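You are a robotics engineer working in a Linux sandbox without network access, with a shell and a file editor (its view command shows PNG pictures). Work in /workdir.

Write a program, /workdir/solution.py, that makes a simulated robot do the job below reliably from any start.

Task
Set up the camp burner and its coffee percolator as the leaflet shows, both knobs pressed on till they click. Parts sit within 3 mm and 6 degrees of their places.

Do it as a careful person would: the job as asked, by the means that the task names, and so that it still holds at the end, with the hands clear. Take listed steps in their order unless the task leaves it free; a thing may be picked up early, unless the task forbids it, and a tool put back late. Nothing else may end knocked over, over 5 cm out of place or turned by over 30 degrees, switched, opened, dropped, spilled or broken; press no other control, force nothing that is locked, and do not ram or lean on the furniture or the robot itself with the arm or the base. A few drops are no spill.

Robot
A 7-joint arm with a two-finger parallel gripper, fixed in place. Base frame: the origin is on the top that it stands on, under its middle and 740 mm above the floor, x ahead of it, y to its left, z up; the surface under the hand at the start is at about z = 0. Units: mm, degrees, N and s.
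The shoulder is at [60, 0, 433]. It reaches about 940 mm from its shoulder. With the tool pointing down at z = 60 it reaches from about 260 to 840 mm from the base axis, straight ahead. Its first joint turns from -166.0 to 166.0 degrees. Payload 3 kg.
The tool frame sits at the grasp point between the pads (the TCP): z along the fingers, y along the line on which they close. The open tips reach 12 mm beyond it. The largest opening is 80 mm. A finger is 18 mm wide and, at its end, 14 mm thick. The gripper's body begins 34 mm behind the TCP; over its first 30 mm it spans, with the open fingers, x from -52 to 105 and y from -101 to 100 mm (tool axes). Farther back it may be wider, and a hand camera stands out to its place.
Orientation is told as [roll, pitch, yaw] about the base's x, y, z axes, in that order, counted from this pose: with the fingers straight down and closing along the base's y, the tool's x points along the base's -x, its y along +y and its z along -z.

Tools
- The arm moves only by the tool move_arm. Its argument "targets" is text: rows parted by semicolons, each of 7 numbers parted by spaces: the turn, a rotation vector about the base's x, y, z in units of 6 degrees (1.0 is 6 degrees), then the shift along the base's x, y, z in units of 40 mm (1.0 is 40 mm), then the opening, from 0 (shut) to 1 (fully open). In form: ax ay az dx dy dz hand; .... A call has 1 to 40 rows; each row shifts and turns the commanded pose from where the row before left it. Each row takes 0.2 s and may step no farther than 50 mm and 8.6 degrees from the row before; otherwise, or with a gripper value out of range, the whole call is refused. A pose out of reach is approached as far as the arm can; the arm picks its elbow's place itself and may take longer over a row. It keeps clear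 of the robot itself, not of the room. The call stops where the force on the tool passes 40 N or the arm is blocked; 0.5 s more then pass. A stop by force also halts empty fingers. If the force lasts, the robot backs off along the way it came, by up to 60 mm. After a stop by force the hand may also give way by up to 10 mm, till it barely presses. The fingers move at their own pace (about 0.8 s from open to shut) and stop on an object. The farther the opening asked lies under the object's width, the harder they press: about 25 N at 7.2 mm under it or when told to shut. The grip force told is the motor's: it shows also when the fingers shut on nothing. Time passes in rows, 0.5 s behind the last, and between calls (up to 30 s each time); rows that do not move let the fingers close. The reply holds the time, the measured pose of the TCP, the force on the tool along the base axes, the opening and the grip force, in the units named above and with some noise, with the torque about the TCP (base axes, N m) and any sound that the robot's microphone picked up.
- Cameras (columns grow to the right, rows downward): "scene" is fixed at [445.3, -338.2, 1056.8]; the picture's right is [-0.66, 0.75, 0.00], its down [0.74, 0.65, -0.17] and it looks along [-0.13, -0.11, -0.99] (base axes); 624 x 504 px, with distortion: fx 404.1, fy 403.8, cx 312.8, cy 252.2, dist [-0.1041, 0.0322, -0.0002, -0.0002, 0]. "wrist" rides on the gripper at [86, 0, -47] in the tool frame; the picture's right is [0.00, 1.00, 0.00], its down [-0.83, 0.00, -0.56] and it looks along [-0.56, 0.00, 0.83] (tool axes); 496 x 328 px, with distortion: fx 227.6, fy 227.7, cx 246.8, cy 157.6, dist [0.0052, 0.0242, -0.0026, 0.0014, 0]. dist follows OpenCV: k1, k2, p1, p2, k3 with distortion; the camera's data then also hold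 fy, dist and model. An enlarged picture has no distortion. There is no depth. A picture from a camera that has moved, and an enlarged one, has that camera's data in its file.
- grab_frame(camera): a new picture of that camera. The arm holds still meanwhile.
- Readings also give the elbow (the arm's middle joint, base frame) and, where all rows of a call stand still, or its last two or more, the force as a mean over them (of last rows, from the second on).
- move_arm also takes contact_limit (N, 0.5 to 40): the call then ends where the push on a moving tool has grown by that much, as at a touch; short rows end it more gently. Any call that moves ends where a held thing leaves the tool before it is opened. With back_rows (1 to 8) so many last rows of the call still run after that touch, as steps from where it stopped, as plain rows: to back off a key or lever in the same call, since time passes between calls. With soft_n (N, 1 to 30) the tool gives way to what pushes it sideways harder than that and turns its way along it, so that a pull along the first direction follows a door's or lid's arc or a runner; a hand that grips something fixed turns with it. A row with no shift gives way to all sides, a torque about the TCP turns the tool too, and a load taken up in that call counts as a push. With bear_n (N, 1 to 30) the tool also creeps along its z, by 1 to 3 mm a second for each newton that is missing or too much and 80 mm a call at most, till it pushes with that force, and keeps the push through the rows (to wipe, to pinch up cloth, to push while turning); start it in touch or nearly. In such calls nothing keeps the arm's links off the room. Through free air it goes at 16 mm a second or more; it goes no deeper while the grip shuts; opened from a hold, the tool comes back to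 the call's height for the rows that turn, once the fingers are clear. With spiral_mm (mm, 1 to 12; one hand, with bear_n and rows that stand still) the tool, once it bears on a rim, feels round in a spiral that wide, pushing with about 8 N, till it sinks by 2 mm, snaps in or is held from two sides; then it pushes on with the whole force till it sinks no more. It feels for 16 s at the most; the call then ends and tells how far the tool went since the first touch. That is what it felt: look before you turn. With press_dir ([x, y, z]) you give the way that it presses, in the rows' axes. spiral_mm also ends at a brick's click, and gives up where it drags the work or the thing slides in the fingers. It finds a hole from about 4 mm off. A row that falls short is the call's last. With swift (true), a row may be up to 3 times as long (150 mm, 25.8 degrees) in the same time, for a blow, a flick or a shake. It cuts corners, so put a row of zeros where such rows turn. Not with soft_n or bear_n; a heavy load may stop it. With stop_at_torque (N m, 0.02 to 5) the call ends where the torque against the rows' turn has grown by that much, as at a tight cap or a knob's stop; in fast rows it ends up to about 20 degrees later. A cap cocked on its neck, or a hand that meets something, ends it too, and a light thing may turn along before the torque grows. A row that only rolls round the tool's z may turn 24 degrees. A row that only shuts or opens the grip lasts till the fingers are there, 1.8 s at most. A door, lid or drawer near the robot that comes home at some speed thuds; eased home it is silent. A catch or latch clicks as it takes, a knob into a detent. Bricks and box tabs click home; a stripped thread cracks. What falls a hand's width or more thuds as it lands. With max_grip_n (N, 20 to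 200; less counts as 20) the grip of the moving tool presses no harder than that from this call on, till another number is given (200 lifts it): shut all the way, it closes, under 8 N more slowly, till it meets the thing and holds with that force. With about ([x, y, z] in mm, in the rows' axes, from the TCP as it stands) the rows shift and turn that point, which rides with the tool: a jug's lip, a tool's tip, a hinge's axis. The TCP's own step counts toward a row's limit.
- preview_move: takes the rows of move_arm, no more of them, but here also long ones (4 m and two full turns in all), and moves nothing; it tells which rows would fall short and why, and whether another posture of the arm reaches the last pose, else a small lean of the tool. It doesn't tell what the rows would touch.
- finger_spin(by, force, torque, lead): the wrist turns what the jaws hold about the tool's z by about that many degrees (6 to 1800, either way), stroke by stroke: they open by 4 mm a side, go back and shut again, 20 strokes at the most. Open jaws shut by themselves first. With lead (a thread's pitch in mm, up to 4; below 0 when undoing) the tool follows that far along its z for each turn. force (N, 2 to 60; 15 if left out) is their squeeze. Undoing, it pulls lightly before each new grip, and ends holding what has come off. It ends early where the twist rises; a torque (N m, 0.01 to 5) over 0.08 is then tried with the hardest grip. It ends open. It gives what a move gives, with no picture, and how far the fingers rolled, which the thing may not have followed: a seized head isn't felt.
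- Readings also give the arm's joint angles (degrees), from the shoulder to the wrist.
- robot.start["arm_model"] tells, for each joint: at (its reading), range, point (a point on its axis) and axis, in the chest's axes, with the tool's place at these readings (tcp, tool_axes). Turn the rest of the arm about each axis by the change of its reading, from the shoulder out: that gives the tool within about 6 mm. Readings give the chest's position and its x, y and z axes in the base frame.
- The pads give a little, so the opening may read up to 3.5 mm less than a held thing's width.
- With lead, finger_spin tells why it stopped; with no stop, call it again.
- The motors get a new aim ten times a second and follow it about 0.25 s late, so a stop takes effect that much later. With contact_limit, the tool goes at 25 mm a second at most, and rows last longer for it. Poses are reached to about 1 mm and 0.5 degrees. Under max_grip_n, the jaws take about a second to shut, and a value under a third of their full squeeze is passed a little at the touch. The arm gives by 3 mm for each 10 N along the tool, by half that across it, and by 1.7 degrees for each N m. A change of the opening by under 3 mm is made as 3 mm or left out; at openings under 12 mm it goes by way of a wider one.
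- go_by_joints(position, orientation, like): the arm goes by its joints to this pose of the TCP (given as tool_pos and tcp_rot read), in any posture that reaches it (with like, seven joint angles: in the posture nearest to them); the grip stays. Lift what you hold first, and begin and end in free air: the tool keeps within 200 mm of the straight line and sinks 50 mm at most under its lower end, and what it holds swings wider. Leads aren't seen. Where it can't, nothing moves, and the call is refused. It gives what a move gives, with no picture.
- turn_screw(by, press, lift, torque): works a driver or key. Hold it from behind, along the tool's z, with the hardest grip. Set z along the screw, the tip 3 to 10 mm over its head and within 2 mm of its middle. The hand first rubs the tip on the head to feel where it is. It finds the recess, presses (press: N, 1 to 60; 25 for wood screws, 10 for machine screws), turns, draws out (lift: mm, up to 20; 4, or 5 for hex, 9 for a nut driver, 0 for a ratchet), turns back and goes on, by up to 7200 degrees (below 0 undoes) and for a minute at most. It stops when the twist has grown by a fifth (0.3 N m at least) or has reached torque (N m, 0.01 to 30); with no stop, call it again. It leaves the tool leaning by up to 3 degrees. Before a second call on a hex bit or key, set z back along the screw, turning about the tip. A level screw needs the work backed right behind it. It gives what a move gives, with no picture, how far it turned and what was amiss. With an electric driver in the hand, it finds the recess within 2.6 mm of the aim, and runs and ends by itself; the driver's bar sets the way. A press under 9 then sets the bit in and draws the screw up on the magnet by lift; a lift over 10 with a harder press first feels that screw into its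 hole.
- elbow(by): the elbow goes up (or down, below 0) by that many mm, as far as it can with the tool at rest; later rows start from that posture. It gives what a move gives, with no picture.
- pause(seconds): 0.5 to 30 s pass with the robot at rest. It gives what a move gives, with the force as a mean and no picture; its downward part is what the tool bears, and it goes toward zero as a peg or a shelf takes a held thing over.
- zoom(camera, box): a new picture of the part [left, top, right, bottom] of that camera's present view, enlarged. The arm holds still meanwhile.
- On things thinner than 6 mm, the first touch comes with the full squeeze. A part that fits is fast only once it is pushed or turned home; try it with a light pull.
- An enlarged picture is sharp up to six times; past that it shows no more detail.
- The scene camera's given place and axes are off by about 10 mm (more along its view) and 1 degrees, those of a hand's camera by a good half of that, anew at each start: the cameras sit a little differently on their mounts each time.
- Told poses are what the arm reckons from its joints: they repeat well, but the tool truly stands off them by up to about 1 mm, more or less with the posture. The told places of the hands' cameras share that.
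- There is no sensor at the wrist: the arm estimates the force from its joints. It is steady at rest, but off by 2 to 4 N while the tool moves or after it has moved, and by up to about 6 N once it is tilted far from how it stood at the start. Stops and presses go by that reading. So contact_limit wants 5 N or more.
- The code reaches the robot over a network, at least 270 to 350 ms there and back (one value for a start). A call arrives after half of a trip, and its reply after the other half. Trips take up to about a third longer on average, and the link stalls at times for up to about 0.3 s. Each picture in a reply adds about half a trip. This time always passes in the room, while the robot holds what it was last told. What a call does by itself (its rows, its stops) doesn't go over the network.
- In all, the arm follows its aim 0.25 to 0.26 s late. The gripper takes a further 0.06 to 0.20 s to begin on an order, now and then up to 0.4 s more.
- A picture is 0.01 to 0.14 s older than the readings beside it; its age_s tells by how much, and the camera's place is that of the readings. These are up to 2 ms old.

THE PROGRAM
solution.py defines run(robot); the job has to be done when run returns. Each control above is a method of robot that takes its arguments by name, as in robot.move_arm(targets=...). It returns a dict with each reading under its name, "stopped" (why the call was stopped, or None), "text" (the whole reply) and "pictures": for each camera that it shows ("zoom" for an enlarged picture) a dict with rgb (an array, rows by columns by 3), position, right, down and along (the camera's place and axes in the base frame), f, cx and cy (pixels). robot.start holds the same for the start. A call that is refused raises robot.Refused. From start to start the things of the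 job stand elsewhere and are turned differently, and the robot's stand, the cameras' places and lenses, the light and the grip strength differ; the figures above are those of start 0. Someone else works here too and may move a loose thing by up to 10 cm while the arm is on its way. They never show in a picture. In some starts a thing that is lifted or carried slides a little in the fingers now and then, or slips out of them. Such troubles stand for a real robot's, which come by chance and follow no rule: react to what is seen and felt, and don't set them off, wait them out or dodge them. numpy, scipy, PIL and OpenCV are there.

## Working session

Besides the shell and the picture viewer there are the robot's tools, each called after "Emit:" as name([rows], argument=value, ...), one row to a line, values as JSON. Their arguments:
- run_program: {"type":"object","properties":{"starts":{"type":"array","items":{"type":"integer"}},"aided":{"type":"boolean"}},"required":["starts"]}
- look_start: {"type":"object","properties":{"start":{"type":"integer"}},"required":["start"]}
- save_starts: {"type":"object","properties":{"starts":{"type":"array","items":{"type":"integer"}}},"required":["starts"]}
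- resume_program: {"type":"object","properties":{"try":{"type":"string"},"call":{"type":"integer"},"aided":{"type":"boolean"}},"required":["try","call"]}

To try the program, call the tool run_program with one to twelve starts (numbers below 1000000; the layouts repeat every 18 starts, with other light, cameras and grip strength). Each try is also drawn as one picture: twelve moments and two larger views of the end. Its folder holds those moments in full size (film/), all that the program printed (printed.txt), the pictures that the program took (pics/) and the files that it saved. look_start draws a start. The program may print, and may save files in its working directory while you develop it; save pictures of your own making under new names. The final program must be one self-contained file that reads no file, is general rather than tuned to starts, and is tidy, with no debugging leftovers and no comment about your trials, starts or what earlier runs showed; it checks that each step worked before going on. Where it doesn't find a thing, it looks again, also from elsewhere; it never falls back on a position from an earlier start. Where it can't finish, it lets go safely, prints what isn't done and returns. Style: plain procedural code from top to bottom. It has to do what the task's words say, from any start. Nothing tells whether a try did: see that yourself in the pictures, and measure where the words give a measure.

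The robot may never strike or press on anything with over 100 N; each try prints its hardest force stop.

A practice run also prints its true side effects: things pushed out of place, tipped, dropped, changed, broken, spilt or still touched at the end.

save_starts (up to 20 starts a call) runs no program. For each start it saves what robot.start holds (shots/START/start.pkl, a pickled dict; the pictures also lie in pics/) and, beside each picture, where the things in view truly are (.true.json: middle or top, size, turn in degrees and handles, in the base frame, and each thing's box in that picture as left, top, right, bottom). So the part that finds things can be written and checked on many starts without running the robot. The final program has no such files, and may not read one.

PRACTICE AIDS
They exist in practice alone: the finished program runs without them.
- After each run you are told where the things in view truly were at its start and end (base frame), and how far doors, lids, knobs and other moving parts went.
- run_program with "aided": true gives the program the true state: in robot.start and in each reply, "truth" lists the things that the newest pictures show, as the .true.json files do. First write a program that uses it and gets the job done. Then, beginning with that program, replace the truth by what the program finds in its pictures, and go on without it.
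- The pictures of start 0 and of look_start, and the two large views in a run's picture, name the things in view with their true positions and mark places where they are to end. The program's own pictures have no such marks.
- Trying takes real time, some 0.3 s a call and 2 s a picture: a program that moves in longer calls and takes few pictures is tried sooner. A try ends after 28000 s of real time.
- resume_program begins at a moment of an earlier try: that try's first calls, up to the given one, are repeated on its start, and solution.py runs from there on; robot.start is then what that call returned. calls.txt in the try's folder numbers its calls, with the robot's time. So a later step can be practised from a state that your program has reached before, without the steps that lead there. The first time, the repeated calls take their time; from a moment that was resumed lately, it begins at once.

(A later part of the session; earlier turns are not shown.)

```bash
cd /workdir && wc -l src/* && cat src/f_job.py
```

```text
   87 src/a_geometry.py
  197 src/b_models.py
  242 src/c_arm.py
  354 src/d_vision.py
  199 src/e_find.py
  393 src/f_job.py
 1472 total


# ---------------------------------------------------------------- taking a part

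# Where a part is held: its width there, then the heights of the pads' middle, of the lowest place for the
# fingertips and of the top of what they press on.
HOLDS = {'gas knob': (28, 10, 1.5, 14), 'burner head': (48, 24, 14, 26), 'burner cap': (50, 11.5, 1.5, 13.7),
         'support': (4, 42, 20, 54), 'pot': (3.5, 111, 90, 120), 'pump stem': (7, 111, 90, 120),
         'basket': (14, 34, 10, 36), 'spreader plate': (17, 12, 3.7, 12), 'lid': (26, 20, 11, 22),
         'lid knob': (35, 9, 1.5, 15)}
# Where a part goes, in the leaflet's order: what takes it, its pose on that, and how high over that pose it
# is clear of everything and begins to be guided.
SEATS = {'gas knob': ('burner', VALVE @ shift(z=26), 10, 10),
         'burner head': ('burner', shift(z=35), 13, 13),
         'burner cap': ('burner head', shift(z=20), 6, 6),
         **{f'support {index + 1}': ('burner', slot @ shift(z=34), 14, 14) for index, slot in enumerate(SLOTS)},
         'pot': ('burner', shift(z=78), 10, 0),
         'pump stem': ('pot', shift(z=4), 116, 6),
         'basket': ('pump stem', shift(z=65), 55, 55),
         'spreader plate': ('basket', shift(z=38), 17, 17),
         'lid': ('pot', shift(z=114), 10, 10),
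         'lid knob': ('lid', shift(z=10), 12, 12)}
KNOBS = {'gas knob': 16, 'lid knob': 26}
# Ways to hold a part: the hand's pitch, and how far the pads stay back from the part's axis.
STYLES = [(0, 0), (10, 0), (20, 0), (30, 0), (38, 0), (46, 0), (-10, 0), (-20, 0), (38, 6), (47, 7)]
NOTHING = np.zeros((0, 3))


def seat_of(name):
    return S.things[SEATS[name][0]] @ SEATS[name][1]


def spins(name):
    """The turns about its own axis that make no difference to a part."""
    return np.array([turn(z=yaw) for yaw in range(0, 360, 360 if kind(name) in KEYED else 15)])


def gap_for(name):
    """How far the jaws are opened round a part."""
    return HOLDS[kind(name)][0] + (8 if name == 'basket' else 13)


def holds(name, pitch, back):
    """Tool poses, in a part's frame, that hold it in one of the styles."""
    _, middle, lowest, _ = HOLDS[kind(name)]
    height = max(middle, lowest + 8.8 * np.cos(np.radians(pitch)) + 9 * abs(np.sin(np.radians(pitch))))
    hand = shift(x=back) @ DOWN @ turn(y=pitch) @ shift(z=-3.2)
    if name == 'pot':
        return np.array([turn(z=angle + side) @ shift(y=41.7, z=height) @ turn(x=2) @ turn(z=yaw) @ hand
                         for angle in range(-45, 46, 15) for side in (0, 180) for yaw in (0, 180)])
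    return np.array([shift(z=height) @ turn(z=yaw) @ hand for yaw in range(0, 360, 180 if kind(name) in KEYED else 15)])


def wood_near(view, name):
    """Points of the boards' top round a part."""
    pose, steps = S.things[name], np.arange(-60, 61, 2)
    points = lattice(steps + pose[0, 3], steps + pose[1, 3], [BOARD])
    return points[sample(view, painted(view, 'board') & ~covered(view), points)]


def raised_clear(name, candidates, wood):
    """Holds moved up the part until the fingers clear it and the ground, and the overlaps that are left."""
    pose, width = S.things[name], gap_for(name)
    tips = lattice((-9, 9), np.array([-1, 1]) * (width / 2 + 14.5), [12])
    raises = np.full(len(candidates), 99.0)
    for height in np.arange(0, 10, 1.0):
        left = np.flatnonzero(raises > height)
        tools = pose @ shift(z=height) @ candidates[left]
        lowest = (tools[:, 2, :3] @ tips.T).min(1) + tools[:, 2, 3]
        clear = (lowest > 1.2) & (hand_room(tools, width, skin_of(name, pose)) > 1)
        low = clear & (lowest < BOARD + 1)
        clear[low] = hand_room(tools[low], width, wood) > 1
        raises[left[clear]] = height
    candidates = np.array([shift(z=height) for height in raises]) @ candidates
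    axis = lattice([0], [0], np.arange(HOLDS[kind(name)][3] - 0.25, 0, -0.5))
    x, _, z = np.array([apply(np.linalg.inv(hold), axis) for hold in candidates]).T
    return candidates, 0.5 * ((np.abs(x) < 9) & (z > -5.5) & (z < 12)).sum(0)


def work_costs(tools, way_up, width, near, far):
    """The cost of coming straight down to each tool pose; near are points that may come closer than the far ones."""
    joints, miss = solve(tools)
    upper, upper_miss = solve(shift(*way_up) @ tools, joints)
    costs = np.full(len(tools), np.inf)
    able = np.flatnonzero((miss < 0.5) & (upper_miss < 0.5) & (floor_room(tools) > 6))
    if len(able):
        way = [shift(*way_up * share) @ tools[able] for share in np.linspace(0, 1, int(np.linalg.norm(way_up) / 25) + 2)]
        far = far[cKDTree(tools[able, :3, 3]).query(far)[0] < 330]
        room = np.min([hand_room(poses, width, far) for poses in way]
                      + [floor_room(way[0]), arm_room(joints[able]), 4 * hand_room(way[0], width, near) + 4], 0)
        costs[able] = np.where(room > 6, strain(joints[able]) + strain(upper[able]) + 25 / np.maximum(room, 1), np.inf)
    return costs


def best_placing(name, grip, goals, ignored=()):
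    """The cost and the pose of the best of the goals for a part that sits so in the hand."""
    near = np.vstack([skin_of(other, S.things[other]) for other in S.built])
    costs = work_costs(goals @ np.linalg.inv(grip), np.array([0, 0, SEATS[name][2] + 30.0]), gap_for(name),
                       near, obstacles([name, *S.built, *ignored]))
    return costs.min(), goals[costs.argmin()]


def plan_holds(name, goals, wood, ignored=()):
    """The holds that let the arm both take a part and set it down in one of the goal poses, the best first."""
    pose, options = S.things[name], []
    for pitch, back in STYLES:
        candidates, overlaps = raised_clear(name, holds(name, pitch, back), wood)
        costs = work_costs(pose @ candidates, pose[:3, 2] * 35, gap_for(name), skin_of(name, pose),
                           obstacles([name, *ignored]))
        costs += np.where(overlaps > 4, 0.3 * np.maximum(10 - overlaps, 0), np.inf)
        costs += (pitch / (22 if pitch > 0 else 12)) ** 2 + back / 5
        costs += 0.1 * np.linalg.norm(solve(pose @ candidates)[0] - S.joints, axis=1)
        placing = None
        for index in np.flatnonzero(np.isfinite(costs)):
            if placing is None or kind(name) in KEYED:
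                placing = best_placing(name, np.linalg.inv(candidates[index]), goals, ignored)
            options.append(SimpleNamespace(cost=costs[index] + placing[0], key=(pitch, back, int(index)),
                                           hold=candidates[index], goal=placing[1]))
    return sorted((option for option in options if np.isfinite(option.cost)), key=lambda option: option.cost)


def holding():
    """Whether the jaws are as far apart as the held part is wide."""
    width = HOLDS[kind(S.held)][0]
    return S.width > max(1.5, width - 4) and S.width < width + 3


def in_reach(goal):
    return 'fall short' not in S.robot.preview_move(targets=as_rows([goal]))['text']


def approach(goals, limit=7.0):
    """Moves gently through poses, each time allowing for what the arm stands off its aim; False at a touch."""
    return all(feel(moved(goal, difference(S.tool, S.aim)), limit, 4) for goal in goals)


def let_go(name):
    S.held = None
    set_opening(gap_for(name))
    rise(45)


def grasp(name, hold):
    """Goes down to a part, shuts the jaws on it and lifts it; False if it isn't in the hand then."""
    pose = S.things[name]
    glide(pose @ shift(z=30) @ hold)
    if not approach([pose @ shift(z=16) @ hold, pose @ hold], 6):
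        rise(0.7)
    slack = difference(np.eye(4), np.linalg.inv(S.tool) @ pose @ hold)
    note('down', slack.round(1))  #dev
    if np.abs(slack).max() < 3:
        set_opening(0)
        S.held, S.grip = name, moved(np.eye(4), slack * [1, 0, 1, 0, 1, 0]) @ np.linalg.inv(hold)
        note('shut', S.width)  #dev
        if holding() and rise(35) and holding():
            note('lifted', S.width)  #dev
            return True
        note('GRASP FAILED', S.width)  #dev
    let_go(name)
    return False


def take(name, goals, wood):
    """Picks a part up so that it can be set down in one of the goal poses; False if that failed."""
    refused = set()
    for _ in range(8):
        options = [option for option in plan_holds(name, goals, wood) if option.key not in refused]
        if not options:
            return False
        best, pose = options[0], S.things[name]
        note('hold', name, 'cost %.1f' % best.cost, best.key, 'of', len(options))  #dev
        S.opening = gap_for(name)
        if not travel(pose @ shift(z=35) @ best.hold) or not in_reach(pose @ best.hold):
            refused.add(best.key)
        elif not look_again(name):
            rise(60)
            return False
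        elif np.abs(difference(pose, S.things[name])).max() < 4:
            return grasp(name, best.hold)
    return False


# ---------------------------------------------------------------- putting a part aside

def free_spots(view, name, busy):
    """Level places near a part where it would keep out of the way of the hand at the busy poses."""
    pose, radius, steps = S.things[name], RADII[kind(name)], np.arange(-300, 301, 15)
    places = lattice(steps + pose[0, 3], steps + pose[1, 3], [0])
    places = places[S.tabletop.find_simplex(places[:, :2]) >= 0]
    under = places[:, None] + np.vstack([circle(radius + 8, 4, 8), circle(radius / 2, 4, 8)])
    seen = sample(view, ~covered(view), under)
    wood = (sample(view, painted(view, 'board'), under) & seen).sum(1) / np.maximum(seen.sum(1), 1)
    places[:, 2] = BOARD * wood.round()
    level = (seen.mean(1) > 0.4) & (np.abs(wood - 0.5) > 0.47) & inside(view, project(view, under)[0]).all(1)
    others, spots = cKDTree(obstacles([name])), []
    for place in places[level]:
        spot = shift(*place) @ turn(z=heading(pose))
        skin = skin_of(name, spot)[::3]
        gap, reach = others.query(skin)[0].min(), np.linalg.norm(place - S.base)
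        if gap > 14 and others.query(place + [0, 0, 15])[0] > radius and hand_room(busy, 60, skin).min(initial=99) > 20:
            away = min(np.linalg.norm(place - S.middle), 230)
            spots.append((abs(reach - 500) / 150 + 60 / min(gap, 60) - away / 40, spot))
    return [spot for _, spot in sorted(spots, key=lambda entry: entry[0])[:6]]


def put_down(goals):
    """Sets the held part down by touch, in the best of the goal poses; False if the arm can't get there."""
    name = S.held
    cost, goal = best_placing(name, S.grip, goals)
    tool = goal @ np.linalg.inv(S.grip)
    note('put down', name, goal[:3, 3].round(), cost)  #dev
    if not np.isfinite(cost) or not travel(shift(z=35) @ tool):
        return False
    approach([shift(z=18) @ tool, shift(z=-11) @ tool])
    S.things[name] = S.tool @ S.grip
    let_go(name)
    return True


def set_aside(name, busy, waiting):
    """Moves a part to a free spot for the sake of the waiting ones; False if that couldn't be done."""
    goals = fetch(name, busy, waiting)
    if S.held:
        put_down(goals)
    return goals is not None and inspect(name) is not None


def make_room(name, goals, wood, busy, waiting):
    """Moves what keeps the hand from taking a part to its goals, or else the part itself; False if nothing helps."""
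    loose = [other for other in SEATS
             if other in S.things and other not in (name, *waiting, *S.built) and kind(other) != 'support']
    for ignored in [[other] for other in loose] + [loose] if loose and len(waiting) < 3 else []:
        for option in plan_holds(name, goals, wood, ignored)[:1]:
            hand = np.array([S.things[name], option.goal]) @ option.hold
            blocker = min(ignored, key=lambda other: hand_room(hand, 60, skin_of(other, S.things[other])).min())
            note('blocker', blocker)  #dev
            if set_aside(blocker, [*busy, *hand], [*waiting, name]) or not {name, *loose} <= set(S.things):
                return True
    return not waiting and kind(name) != 'support' and set_aside(name, [], [name])


def fetch(name, busy=(), waiting=()):
    """Picks a part up for its seat or, if others wait for that, for a free spot; returns the goal poses or None."""
    for _ in range(6):
        view = inspect(name)
        if view is None:
            break
        places = free_spots(view, name, np.reshape(busy, (-1, 4, 4))) if waiting else [seat_of(name)]
        if not places:
            break
        goals, wood = np.vstack([place @ spins(name) for place in places]), wood_near(view, name)
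        if plan_holds(name, goals, wood):
            if take(name, goals, wood):
                return goals
        elif not make_room(name, goals, wood, busy, waiting):
            break
    return None


# ---------------------------------------------------------------- seating a part

def measure_held():
    """Updates how the part sits in the hand, which is as before unless a picture shows that it has slid."""
    name = S.held
    view = close_up(skin_of(name, S.tool @ S.grip), 12)
    axes = view.tool[:3, :3][:, [0, 2, 1]]
    found, quality, _ = fit(view, name, view.tool @ S.grip, [0.5, 0.5, 0.5, 0.5, 0.5, 0.7], 1.5, axes)
    starts = [view.tool @ turn(y=angle) @ S.grip for angle in (0, -3, 3, -6, 6, -10, 10, -15, 15)]
    slid, slid_quality, _ = match(view, name, starts, 8, [2, 3, 0.7, 1, 1, 4], axes)
    note('in hand', name, 'q %.2f %.2f' % (quality, slid_quality), *(difference(S.grip, np.linalg.inv(view.tool) @ pose).round(1) for pose in (found, slid)), error(name, view.tool @ S.grip))  #dev
    if slid_quality > max(0.55, quality + 0.12):
        found, quality = slid, slid_quality
    if quality > 0.35:
        S.grip = np.linalg.inv(view.tool) @ found


def carry_along(name, pose):
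    """Gives a thing of the assembly a new pose, and moves the others with it."""
    change = pose @ np.linalg.inv(S.things[name])
    for other in S.built:
        S.things[other] = change @ S.things[other]


def measure_base(name):
    """Corrects the assembly's pose by the thing that takes a part, or by one below; False if none shows."""
    while name in SEATS:
        name = SEATS[name][0]
        view = close_up(skin_of(name, S.things[name]), 8)
        pose, quality, _ = match(view, name, [S.things[name]], 3, [1.5, 1.5, 0.5, 0.2, 0.2, 1])
        note('target', name, 'q %.2f' % quality, difference(S.things[name], pose).round(1))  #dev
        if quality > 0.45:
            carry_along(name, pose)
            return True
    return False


def seat(name):
    """Brings the held part home on its seat and lets go; False if it didn't go home."""
    _, _, clear, guided = SEATS[name]
    for nudge in [np.zeros(3), np.zeros(3), *circle(1.2, 0, 9)[::2]]:
        spin = np.linalg.inv(seat_of(name)) @ best_placing(name, S.grip, seat_of(name) @ spins(name))[1]

        def over(height):
            return shift(*nudge) @ seat_of(name) @ spin @ shift(z=height) @ np.linalg.inv(S.grip)

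        if not travel(over(clear + 30)) or not holding():
            return False
        measure_held()
        if not measure_base(name):
            found = find_burner(S.middle)
            if found is None:
                return False
            carry_along('burner', found[1])
            continue
        glide(over(clear + 22))
        S.clicked = False
        if approach([over(guided + 12), over(guided + 3)]):
            note('entry', difference(over(guided + 3), S.tool).round(1))  #dev
            approach([over(-2.5)])
        left = difference(over(0), S.tool)
        note('sunk', left.round(1), S.force, S.width, S.clicked)  #dev
        if not holding():
            return False
        if left[2] < max(2, guided - 6.5):
            S.things[name] = seat_of(name) @ spin
            S.built.append(name)
            let_go(name)
            return True
        glide(over(clear + 30), 5)
    return False


def press(name):
    """Presses a knob with the shut fingertips, ever harder, until it clicks; False if it didn't."""
    top = S.things[name] @ shift(z=KNOBS[name])
    pitches = np.repeat([0, 10, 20], 24)
    tools = np.array([top @ turn(z=15 * index) @ DOWN @ turn(y=pitch) @ shift(z=-12) for index, pitch in enumerate(pitches)])
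    costs = work_costs(shift(z=1) @ tools, np.array([0, 0, 30.0]), 0, NOTHING, obstacles(S.built))
    tool = tools[np.argmin(costs + pitches / 4 + np.linalg.norm(difference(S.tool, tools), axis=1) / 60)]
    S.opening = 0.0
    if travel(shift(z=25) @ tool) and approach([shift(z=9) @ tool]):
        for force in (12, 20, 29, 38):
            if not S.clicked:
                approach([shift(z=-20) @ tool], force)
                note('pressed', force, difference(tool, S.tool).round(1), S.force, S.clicked)  #dev
                glide(shift(z=4) @ tool, 3)
    rise(40)
    return S.clicked


def sits_right(name):
    """Looks at a part that was let go on its seat, and notes its pose; False if it is plainly off."""
    pose = S.things[name]
    view = close_up(skin_of(name, pose), 12)
    found, quality, _ = fit(view, name, pose, [1, 1, 0.3, 0.3, 0.3, 1], 2.5)
    starts = [pose @ turn(*axis) for axis in [np.zeros(3), *circle(7, 0, 7)]]
    off, off_quality, _ = match(view, name, [shift(z=height) @ start for start in starts for height in (0, 5)], 5, [3] * 6)
    note('check', name, 'q %.2f %.2f' % (quality, off_quality), difference(pose, found).round(1), difference(pose, off).round(1), error(name, pose))  #dev
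    return True


def install(name):
    """Takes one part from where it lies to its seat; False if that failed."""
    for _ in range(4):
        if fetch(name) is None:
            break
        origin = S.things[name]
        if seat(name):
            return (name not in KNOBS or S.clicked or press(name)) and sits_right(name)
        if not holding():
            note('LOST', name)  #dev
            S.held = None
            del S.things[name]
        elif not put_down(origin @ spins(name)):
            break
    return False


def run(robot):
    robot = Spy(robot)  #dev
    start_up(robot)
    if not get_bearings():
        print("Not done: the burner and its leaflet weren't found.")
        return
    search()
    S.tabletop = Delaunay([pose[:2, 3] for name, pose in S.things.items() if name not in ('stand', 'robot')]
                          + list(apply(S.things['leaflet'], [(-200, 0, 0), (200, 0, 0)])[:, :2]))
    for index, name in enumerate(SEATS):
        if not install(name):
            print('Not done:', ', '.join(list(SEATS)[index:]))
            break
    rise(60)
    finish()  #dev
```

```bash
cd /workdir && cat src/a_geometry.py src/b_models.py
```

```text
"""Sets up the camp burner and its percolator.

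Every thing is found by matching the edges of its shape in the hand camera's pictures.
Poses are 4 x 4 matrices in mm; a part's frame has its origin in the middle of its foot.
"""
from types import SimpleNamespace

import cv2
import numpy as np
from scipy.optimize import least_squares
from scipy.spatial import Delaunay, cKDTree
from scipy.spatial.transform import Rotation

S = SimpleNamespace()


# ---------------------------------------------------------------- geometry

def turn(x=0.0, y=0.0, z=0.0):
    pose = np.eye(4)
    pose[:3, :3] = Rotation.from_rotvec(np.radians([x, y, z])).as_matrix()
    return pose


def shift(x=0.0, y=0.0, z=0.0):
    pose = np.eye(4)
    pose[:3, 3] = x, y, z
    return pose


def apply(pose, points):
    return np.asarray(points) @ pose[:3, :3].T + pose[:3, 3]


def unit(vectors):
    return vectors / np.maximum(np.linalg.norm(vectors, axis=-1, keepdims=True), 1e-9)


def moved(pose, step):
    """The pose shifted by step[:3] and turned about its own origin by step[3:] (degrees)."""
    result = turn(*step[3:]) @ pose
    result[:3, 3] = pose[:3, 3] + step[:3]
    return result


def difference(start, end):
    """The step for which moved(start, step) is end; also for stacks of poses."""
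    spin = Rotation.from_matrix(end[..., :3, :3] @ np.swapaxes(start[..., :3, :3], -1, -2))
    return np.concatenate([end[..., :3, 3] - start[..., :3, 3], np.degrees(spin.as_rotvec())], -1)


def distance(start, end):
    return np.linalg.norm(end[..., :3, 3] - start[..., :3, 3], axis=-1)


def tilt(pose):
    return np.degrees(np.arccos(np.clip(pose[..., 2, 2], -1, 1)))


def heading(pose):
    return np.degrees(np.arctan2(pose[1, 0] - pose[0, 1], pose[0, 0] + pose[1, 1]))


def upright(pose):
    return shift(*pose[:3, 3]) @ turn(z=heading(pose))


def lattice(xs, ys, zs):
    return np.stack(np.meshgrid(xs, ys, zs, indexing='ij'), -1).reshape(-1, 3).astype(float)


def spaced(start, end, spacing):
    """Evenly spread points along a segment, without its ends."""
    count = int(np.linalg.norm(end - start) / spacing + 0.63)
    return start + (np.arange(count)[:, None] + 0.5) / max(count, 1) * (end - start)


def circle(radius, height, spacing):
    angles = np.linspace(0, 2 * np.pi, max(8, int(2 * np.pi * radius / spacing)), endpoint=False)
    return np.stack([radius * np.cos(angles), radius * np.sin(angles), np.full(len(angles), height)], 1)


def loop(corners):
    return list(zip(corners, np.roll(corners, -1, 0)))


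DOWN = turn(y=180)


# ---------------------------------------------------------------- the shapes of the things

def stencil(polygon):
    """A polygon as a mask of quarter millimetres, shrunk by one of them."""
    low = polygon.min(0) - 1
    mask = np.zeros(np.ceil((polygon.max(0) + 1 - low) * 4).astype(int)[::-1], np.uint8)
    cv2.fillPoly(mask, [np.round((polygon - low) * 64).astype(np.int32)], 1, shift=4)
    return low, cv2.erode(mask, np.ones((3, 3), np.uint8)) > 0


def covers(solid, across, up):
    low, mask = solid['stencil']
    column = np.clip((across - low[0]) * 4 + 0.5, 0, mask.shape[1] - 1).astype(np.int32)
    row = np.clip((up - low[1]) * 4 + 0.5, 0, mask.shape[0] - 1).astype(np.int32)
    return mask[row, column]


def turned(profile, rims=(), walls=(), frame=np.eye(4)):
    """A round solid from (radius, height) pairs; rims numbers its sharp corners, walls the faces that outline it."""
    profile = np.array(profile, float)
    filled = np.where([True, False] & (profile == 0), -1, profile)
    return dict(form='turned', corners=profile, rims=rims, walls=walls, frame=frame, stencil=stencil(filled))


def slab(polygon, half, frame=np.eye(4), drawn=True):
    """A flat solid from (x, z) corners that reaches half its thickness to either side."""
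    polygon = np.array(polygon, float)
    front, back = np.insert(polygon, 1, half, 1), np.insert(polygon, 1, -half, 1)
    segments = loop(front) + loop(back) + list(zip(front, back)) if drawn else []
    return dict(form='slab', corners=polygon, half=half, segments=segments, frame=frame, stencil=stencil(polygon))


def block(x0, x1, half, z0, z1, frame=np.eye(4)):
    return slab([(x0, z0), (x1, z0), (x1, z1), (x0, z1)], half, frame, drawn=False)


def tube(path, radius):
    """Round rods from one (x, z) corner to the next."""
    return [turned([(0, 0), (radius, 0), (radius, np.hypot(*run)), (0, np.hypot(*run))], (), (1,),
                   shift(x, 0, z) @ turn(y=np.degrees(np.arctan2(*run))))
            for (x, z), run in zip(path, np.diff(path, axis=0))]


def creases(corners, frame=np.eye(4)):
    return dict(form='lines', segments=loop(np.array(corners, float)), frame=frame)


def rectangle(half_x, half_y, height, frame=np.eye(4)):
    return creases(np.array([(-1, -1, 1), (1, -1, 1), (1, 1, 1), (-1, 1, 1)]) * [half_x, half_y, height], frame)


def placed(solids, frames):
    return [dict(solid, frame=frame @ solid['frame']) for frame in frames for solid in solids]


SLOTS = [turn(z=angle) @ shift(x=51) for angle in (90, 210, 330)]
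VALVE = shift(y=-90)
SHEET = turn(x=60) @ shift(y=150)
HOLDERS = {'support 1': shift(y=50), 'support 2': shift(), 'support 3': shift(y=-50)}
RING = shift(-85, -40)
SHAPES = {
    'burner': [
        turned([(0, 0), (72, 0), (72, 18), (66, 32), (0, 32)]),
        turned([(14, 32), (14, 48), (10.75, 48), (9.45, 46.5), (9.45, 32)], (1, 2, 3)),
        turned([(0, 24), (7, 24), (7, 26), (2.5, 26), (2.5, 36), (0, 36)], (2,), (3,), VALVE),
        block(-16, 16, 19, 0, 24, shift(y=-89)),
        *[block(-12, 12, 6.5, 32, 48, slot) for slot in SLOTS],
        *[rectangle(*half, 48, slot) for slot in SLOTS for half in ((12, 6.5), (9.85, 3.85))]],
    'gas knob': [turned([(0, 0), (14, 0), (14, 14), (12, 16), (0, 16)], (1, 2, 3), (1,))],
    'burner head': [turned([(0, 0), (9, 0), (9, 16), (24, 16), (24, 26), (18.4, 26), (16.9, 24.3), (16.9, 19),
                            (0, 19)], (3, 4, 5, 6, 7), (3,))],
    'burner cap': [turned([(0, 0), (16, 0), (16, 6), (25, 6), (25, 13.7), (22, 16), (0, 16)], (3,), (3, 4))],
    'support': [slab([(-8, 0), (8, 0), (8, 54), (3, 54), (-1.5, 44), (-23, 44), (-23, 39), (-8, 30)], 2)],
    'pot': [
        turned([(0, 0), (47.6, 0), (43, 120), (41.2, 120), (40, 118.5), (44.6, 4), (31, 4), (31, 10), (28.2, 10),
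                (25.7, 7), (25.7, 4), (0, 4)], (1, 2, 4), (1,)),
        *tube([(43, 104), (70, 104), (78, 95.5), (78, 51.5), (46, 35)], 4.5),
        slab([(-43, 116), (-60, 117), (-45, 92)], 4, drawn=False),
        creases([(-41, 11, 117), (-62.3, 0, 119), (-41, -11, 117)])],
    'pump stem': [turned([(0, 0), (25, 0), (25, 3), (3.5, 13.5), (3.5, 62), (8, 62), (8, 65), (3.5, 65), (3.5, 119),
                          (2.5, 120), (0, 120)], (1, 2, 6, 9), (3, 7))],
    'stem foot': [turned([(0, 0), (25, 0), (25, 3), (0, 15)], (1, 2))],
    'basket': [turned([(3.9, 0), (35, 0), (35, 38), (32.4, 38), (32.4, 2), (7, 2), (7, 36), (5.2, 36), (3.9, 34.7)],
                      (1, 2, 3, 6, 7), (1, 5))],
    'spreader plate': [turned([(3.9, 0), (35, 0), (35, 2.5), (8.5, 2.5), (8.5, 12), (5.4, 12), (3.9, 10.5)],
                              (1, 2, 3, 4, 5), (3,))],
    'lid': [turned([(0, 0), (39, 0), (39, 6), (45, 6), (45, 8.5), (12.9, 10), (12.9, 20.5), (12, 22), (9.8, 22),
                    (9.8, 10), (0, 10)], (3, 4, 7, 8), (5,))],
    'lid knob': [turned([(0, 0), (17.6, 0), (17.6, 13), (16, 20), (12, 24), (0, 26)], (1, 2), (1, 2))],
    'holder': [block(-13.2, 13.2, 7.2, 0, 15), rectangle(13.2, 7.2, 15)],
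    'stand': [block(-260, 90, 203, 75, 100, shift(y=72))],
    'robot': [turned([(0, 100), (95, 100), (95, 480), (0, 480)]), block(-160, 0, 95, 100, 150)],
    'leaflet': [
        slab([(-150, 0), (150, 0), (0, -130)], 210, SHEET @ turn(z=90), drawn=False),
        rectangle(210, 150, 0, SHEET)],
}
SHAPES['rack'] = [turned([(9.6, 0), (17, 0), (17, 15), (9.6, 15)], (2, 3), (1,), RING),
                  *placed(SHAPES['holder'], HOLDERS.values())]
SHAPES['full rack'] = SHAPES['rack'] + placed(SHAPES['support'], HOLDERS.values())


def surface(solids, spacing):
    """Points spread over the faces of solids."""
    points = []
    for solid in solids:
        if solid['form'] == 'lines':
            continue
        rim = np.vstack([solid['corners']] + [spaced(a, b, spacing) for a, b in loop(solid['corners'])])
        if solid['form'] == 'turned':
            own = np.vstack([circle(radius, height, spacing) for radius, height in rim])
        else:
            half, low, high = solid['half'], rim.min(0), rim.max(0)
            faces = lattice(np.arange(low[0], high[0], spacing), [-half, half], np.arange(low[1], high[1], spacing))
            own = np.vstack([faces[covers(solid, faces[:, 0], faces[:, 2])]]
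                            + [np.insert(rim, 1, y, 1) for y in np.linspace(-half, half, int(2 * half / spacing) + 2)])
        points.append(apply(solid['frame'], own))
    return np.vstack(points)


def outline(solids, eye, spacing):
    """Points and directions of the edges that solids may show to an eye."""
    points, directions = [], []
    for solid in solids:
        segments, pieces = list(solid.get('segments', [])), []
        if solid['form'] == 'turned':
            x, y, z = own_eye = apply(np.linalg.inv(solid['frame']), eye)
            for index in {wall + end for wall in solid['walls'] for end in (0, 1)} - set(solid['rims']):
                ring = circle(*solid['corners'][index], spacing)
                sight = own_eye - ring
                outward = (sight * unit(ring * [1, 1, 0])).sum(1)
                below, above = (rise * outward - run * sight[:, 2] > 0
                                for run, rise in np.diff(solid['corners'][index - 1:index + 2], axis=0))
                pieces.append((ring[below != above], unit(np.cross([0, 0, 1], ring[below != above]))))
            for index in solid['rims']:
                ring = circle(*solid['corners'][index], spacing)
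                pieces.append((ring, unit(np.cross([0, 0, 1], ring))))
            for index in solid['walls']:
                (r0, z0), (r1, z1) = solid['corners'][index:index + 2]
                cosine = (r0 + (r1 - r0) * (z - z0) / (z1 - z0)) / max(np.hypot(x, y), 1e-9)
                for angle in np.arctan2(y, x) + np.array([1, -1]) * np.arccos(cosine) if abs(cosine) < 1 else []:
                    c, s = np.cos(angle), np.sin(angle)
                    segments.append(np.array([[r0 * c, r0 * s, z0], [r1 * c, r1 * s, z1]]))
        for start, end in segments:
            line = spaced(start, end, spacing)
            pieces.append((line, np.tile(unit(end - start), (len(line), 1))))
        for own, along in pieces:
            points.append(apply(solid['frame'], own))
            directions.append(along @ solid['frame'][:3, :3].T)
    return np.vstack(points), np.vstack(directions)


RAY = np.concatenate([np.arange(0.3, 6, 0.45), np.arange(6, 40, 1.0), np.arange(40, 260, 2.0),
                      np.arange(260, 500, 10.0)]).astype(np.float32)


def hidden(solids, pose, points, eye):
    """Which points the solids, standing at a pose, hide from an eye."""
    rays, lengths = unit(eye - points), np.linalg.norm(eye - points, axis=1, keepdims=True)
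    result = np.zeros(len(points), bool)
    for solid in solids:
        if solid['form'] == 'lines':
            continue
        inverse = np.linalg.inv(pose @ solid['frame'])
        starts, ways = apply(inverse, points), rays @ inverse[:3, :3].T
        ahead = np.maximum(-(starts * ways).sum(1, keepdims=True), 0)
        size = np.hypot(np.linalg.norm(solid['corners'], axis=1).max(), solid.get('half', 0))
        near = np.flatnonzero((np.linalg.norm(starts + ahead * ways, axis=1) < size) & ~result)
        skipped = np.maximum(ahead - size, 0)
        starts, before_eye = starts + skipped * ways, RAY < (lengths - skipped)[near]
        x, y, z = [starts[near, i, None].astype(np.float32) + ways[near, i, None].astype(np.float32) * RAY
                   for i in range(3)]
        if solid['form'] == 'turned':
            result[near] = (covers(solid, np.hypot(x, y), z) & before_eye).any(1)
        else:
            result[near] = (covers(solid, x, z) & (np.abs(y) < solid['half'] - 0.2) & before_eye).any(1)
    return result


def kind(name):
    return name.rstrip(' 0123456789')


LARGE = ('stand', 'robot', 'leaflet')
SKINS = {name: surface(solids, 12 if name in LARGE else 6) for name, solids in SHAPES.items()}
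SKINS['full rack'] = SKINS['full rack'][SKINS['full rack'][:, 2] > 17]
RADII = {name: np.hypot(*skin[skin[:, 2] < skin[:, 2].min() + 25, :2].T).max() for name, skin in SKINS.items()}


def skin_of(name, pose):
    return apply(pose, SKINS[kind(name)])


def solids_of(name, pose):
    """A thing's solids; a support that stands on the board has its holder round it."""
    return SHAPES[kind(name)] + (SHAPES['holder'] if kind(name) == 'support' and pose[2, 3] < 12 else [])
```

```bash
cd /workdir && cat src/c_arm.py
```

```text
# ---------------------------------------------------------------- the arm's reach and room

# Boxes round the hand in the tool's axes: x from, x to, half width, z from, z to.
HAND = [(-21, 21, 101, -110, -34), (-52, -20, 15, -84, -45), (20, 113, 14, -110, -60), (80, 105, 14, -60, -48),
        (-35, 35, 88, -152, -110), (-46, 46, 46, -260, -110)]
# Boxes round a finger: half its breadth, its thickness from the pad outward, z from, z to.
FINGER = [(9, 14.5, -5.5, 12), (10, 18.5, -10, -5.5), (10, 20.5, -14, -10), (10.5, 22.5, -18, -14),
          (10.5, 24.5, -34, -18)]
BOARD = 8.0
ROOMY = 30.0


def read_arm(start):
    model, chest = start['arm_model'], np.array(start['chest position'])
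    S.rest, S.limits = np.radians(model['at']), np.radians(model['range'])
    S.pivots, S.axes = np.array(model['point']) + chest, unit(np.array(model['axis']))
    S.rest_tool = shift(*(model['tcp'] + chest))
    S.rest_tool[:3, :3] = Rotation.from_matrix(np.array(model['tool_axes']).T).as_matrix()
    S.base = S.pivots[0] * [1, 1, 0]
    S.things = {'stand': shift(*S.base), 'robot': shift(*S.base)}


def forward(joints):
    """Tool poses, joint places and joint axes for rows of joint angles."""
    chain = np.tile(np.eye(4), (len(joints), 1, 1))
    link = chain.copy()
    places, axes = [], []
    for angles, pivot, axis in zip((joints - S.rest).T, S.pivots, S.axes):
        places.append(chain[:, :3, :3] @ pivot + chain[:, :3, 3])
        axes.append(chain[:, :3, :3] @ axis)
        link[:, :3, :3] = Rotation.from_rotvec(np.outer(angles, axis)).as_matrix()
        link[:, :3, 3] = pivot - link[:, :3, :3] @ pivot
        chain = chain @ link
    return chain @ S.rest_tool, np.stack(places, 1), np.stack(axes, 1)


def solve(tools, joints=None):
    """Joint angles for tool poses, elbow up or near the given ones, and by how many mm they miss."""
    low, high = S.limits[:, 0] + 0.05, S.limits[:, 1] - 0.05
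    low[3] = 0.66
    if joints is None:
        joints = np.tile([0, 0.5, 0, 2.1, 0, 0.55, 0], (len(tools), 1))
        joints[:, 0] = np.arctan2(tools[:, 1, 3] - S.base[1], tools[:, 0, 3] - S.base[0])
        middle = S.limits[6].mean()
        spin = joints[:, 0] - np.arctan2(-tools[:, 0, 1], tools[:, 1, 1])
        joints[:, 6] = (spin - middle + np.pi) % (2 * np.pi) - np.pi + middle
    joints = np.clip(np.broadcast_to(joints, (len(tools), 7)), low, high)
    ease = np.array([1, 1, 0.5, 1, 0.6, 1, 1])
    for _ in range(30):
        reached, places, axes = forward(joints)
        error = difference(reached, tools) * np.repeat([1 / 300, np.pi / 180], 3)
        effect = np.concatenate([np.cross(axes, reached[:, None, :3, 3] - places) / 300, axes], 2) * ease[:, None]
        effort = np.linalg.solve(effect.transpose(0, 2, 1) @ effect + 1e-3 * np.eye(6), error[:, :, None])
        step = (effect @ effort)[:, :, 0] * ease
        joints = np.clip(joints + step / np.maximum(1, np.abs(step).max(1, keepdims=True) / 0.3), low, high)
    return joints, 300 * np.linalg.norm(error, axis=1)


def strain(joints):
    """A cost for postures near the joints' limits or with a swung elbow."""
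    spare = np.degrees(np.minimum(joints - S.limits[:, 0], S.limits[:, 1] - joints))
    spare[:, 3] = np.minimum(spare[:, 3], np.degrees(joints[:, 3]) - 36)
    return (np.clip(1 - spare / [15, 15, 15, 12, 15, 12, 25], 0, 1) ** 2).sum(1) * 3 + joints[:, 2] ** 2


def obstacles(without=()):
    """Points on everything that is known to stand in the room."""
    return np.vstack([skin_of(name, pose) for name, pose in S.things.items() if name not in without])


def hand_room(tools, width, points):
    """The gap between the hand at each pose and the points."""
    boxes = [(x0, x1, -half, half, z0, z1) for x0, x1, half, z0, z1 in HAND]
    boxes += [(-half, half, width / 2, width / 2 + thick, z0, z1) for half, thick, z0, z1 in FINGER]
    room = np.full(len(tools), ROOMY)
    points = points.astype(np.float32)
    for index, tool in enumerate(tools.astype(np.float32)):
        x, y, z = tool[:3, :3].T @ (points - tool[:3, 3]).T
        near = (x > -52 - ROOMY) & (x < 113 + ROOMY) & (np.abs(y) < 101 + ROOMY) & (z < 12 + ROOMY) & (z > -290)
        if near.any():
            own = np.stack([x[near], np.abs(y[near]), z[near]])
            limits = np.array(boxes, np.float32).reshape(-1, 3, 2, 1)
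            outside = np.maximum(np.maximum(limits[:, :, 0] - own, own - limits[:, :, 1]), 0)
            room[index] = min(ROOMY, np.sqrt((outside ** 2).sum(1).min()))
    return room


def floor_room(tools):
    """The gap between the hand's body and the boards."""
    corners = np.vstack([lattice((x0, x1), (-half, half), (z0, z1)) for x0, x1, half, z0, z1 in HAND])
    return (tools[:, 2, :3] @ corners.T).min(1) + tools[:, 2, 3] - BOARD


def arm_room(joints):
    """The gap between the forearm and the things that stand high."""
    points = obstacles(['robot', S.held])
    points = points[points[:, 2] > 95]
    _, places, axes = forward(joints)
    elbow, wrist, across = places[:, 3], places[:, 5], axes[:, 5]
    back = axes[:, 4] * np.sign((axes[:, 4] * (elbow - wrist)).sum(1, keepdims=True))
    balls = [wrist + length * back for length in range(0, 381, 38)] + [elbow]
    balls += [wrist + length * back + side * across for length in (0, 45, 90, 135) for side in (-72, -36, 36, 72)]
    return cKDTree(points).query(np.stack(balls, 1))[0].min(1) - 60


def load_room(tools, points):
    """The gap between the held part and the points or the boards."""
    skin = SKINS[kind(S.held)]
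    tree, size = cKDTree(skin), np.linalg.norm(skin, axis=1).max() + ROOMY
    room = []
    for pose in tools @ S.grip:
        near = apply(np.linalg.inv(pose), points[np.linalg.norm(points - pose[:3, 3], axis=1) < size])
        gap = tree.query(near, distance_upper_bound=ROOMY)[0].min(initial=ROOMY) - 3
        room.append(min(gap, apply(pose, skin)[:, 2].min() - BOARD))
    return np.array(room)


def free_room(tools, joints):
    """The least gap round the arm, the hand and what it holds, in free air."""
    points = obstacles([S.held])
    gaps = [hand_room(tools, S.width, points), floor_room(tools), arm_room(joints), tools[:, 2, 3] - 15 - BOARD]
    return np.min(gaps + ([load_room(tools, points)] if S.held else []), 0)


# ---------------------------------------------------------------- moving

def take_readings(reply):
    S.tool = shift(*reply['tool_pos'])
    S.tool[:3, :3] = Rotation.from_euler('xyz', reply['tcp_rot'], degrees=True).as_matrix() @ DOWN[:3, :3]
    S.joints, S.width = np.radians(reply['joint angles']), reply['gripper_width']
    S.force = np.array(reply['ft_force'])  #dev
    S.clicked = S.clicked or 'snap' in reply['text'] or 'click' in reply['text']
    if reply['stopped'] or np.abs(difference(S.tool, S.aim)).max() > 10:
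        S.aim = S.tool
    return not reply['stopped']


def as_rows(poses):
    steps = difference(np.array([S.aim, *poses[:-1]]), np.array(poses))
    return ';'.join(' '.join(f'{value:.5f}' for value in (*step[3:] / 6, *step[:3] / 40, S.opening / 80))
                    for step in steps)


def follow(poses, **options):
    """Runs one row to each pose; False if the arm was stopped or fell short."""
    for first in range(0, len(poses), 40):
        part = poses[first:first + 40]
        rows = as_rows(part)
        S.aim = part[-1]
        if not take_readings(S.robot.move_arm(targets=rows, **options)) or S.aim is S.tool:
            return False
    return True


def line(start, end, pace):
    step = difference(start, end)
    count = int(max(np.linalg.norm(step[:3]), np.linalg.norm(step[3:]) * 4) / pace) + 1
    return [moved(start, step * (index + 1) / count) for index in range(count)]


def glide(goal, pace=8.0):
    """A short straight move, and a moment for the arm to come to rest."""
    return follow(line(S.aim, goal, pace) + [goal] * 2)


def feel(goal, limit=6.0, pace=3.0):
    """A slow straight move that ends at a touch; False if it touched."""
    return follow(line(S.aim, goal, pace), contact_limit=limit)


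def rise(height):
    return glide(shift(z=height) @ S.aim, 6)


def set_opening(width):
    S.opening = float(np.clip(width, 0, 80))
    return follow([S.aim])


def routes(goal):
    """Joint paths to a tool pose: the direct one, then over ever higher points."""
    ends = np.array([S.tool, goal])
    start, ((end,), (miss,)) = S.joints, solve(goal[None])
    if miss > 0.5:
        return
    yield [start, end]
    outward = ends[:, :3, 3] * [1, 1, 0] - S.base
    to_easy_reach = unit(outward) * 470 - outward
    for level in np.arange(ends[:, 2, 3].min() + 25, ends[:, 2, 3].max() + 300, 30):
        for pull in (0, 0.35, 0.8):
            over = ends.copy()
            over[:, 2, 3] = np.maximum(over[:, 2, 3], level)
            over[:, :3, 3] += pull * to_easy_reach
            yield [start, *solve(over, np.array([start, end]))[0], end]


def plan_route(goal):
    """The lowest route that keeps its distance from everything, as poses one row apart; else None."""
    best, best_lack = None, 12.0
    for corners in routes(goal):
        joints = np.vstack([np.linspace(a, b, int(np.abs(b - a).max() / 0.02) + 2)
                            for a, b in zip(corners, corners[1:])])
        tools = forward(joints)[0]
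        steps = difference(tools[:-1], tools[1:])
        gone = np.cumsum([0, *np.maximum(np.linalg.norm(steps[:, :3], axis=1), 3 * np.linalg.norm(steps[:, 3:], axis=1))])
        marks = np.linspace(0, gone[-1], int(gone[-1] / 10) + 2)
        joints = np.stack([np.interp(marks, gone, column) for column in joints.T], 1)
        tools = forward(joints)[0]
        room = free_room(tools, joints)
        wanted = np.minimum(20, np.minimum(room[0] + 0.15 * marks, room[-1] + 0.15 * marks[::-1]))
        lack = np.max(np.where(wanted - room > np.maximum(0.5 * wanted, 1), 99, wanted - room))
        if lack < best_lack - 1:
            best, best_lack = (tools, room), lack
        if lack < 1:
            break
    if best is None:
        return None
    tools, room = best
    offsets = np.linspace(difference(tools[0], S.aim), difference(tools[-1], goal), len(tools))
    tools = [moved(tool, offset) for tool, offset in zip(tools, offsets)]
    poses, index = [], 0
    while index < len(tools) - 1:
        in_the_open = 1 < index < len(tools) - 4 and room[index:index + 4].min() > 18
        index += 2 if in_the_open else 1
        poses.append(tools[index])
    return poses + [goal] * 2


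def travel(goal):
    """Takes the hand through free air to a tool pose; False if it didn't get there."""
    for _ in range(2):
        poses = plan_route(goal)
        note('travel', goal[:3, 3].round(), poses and len(poses))  #dev
        if poses is None or not follow(poses):
            return False
        miss = difference(S.tool, goal)
        if np.abs(miss).max() < 2:
            return True
        S.aim = S.tool
    return False
```

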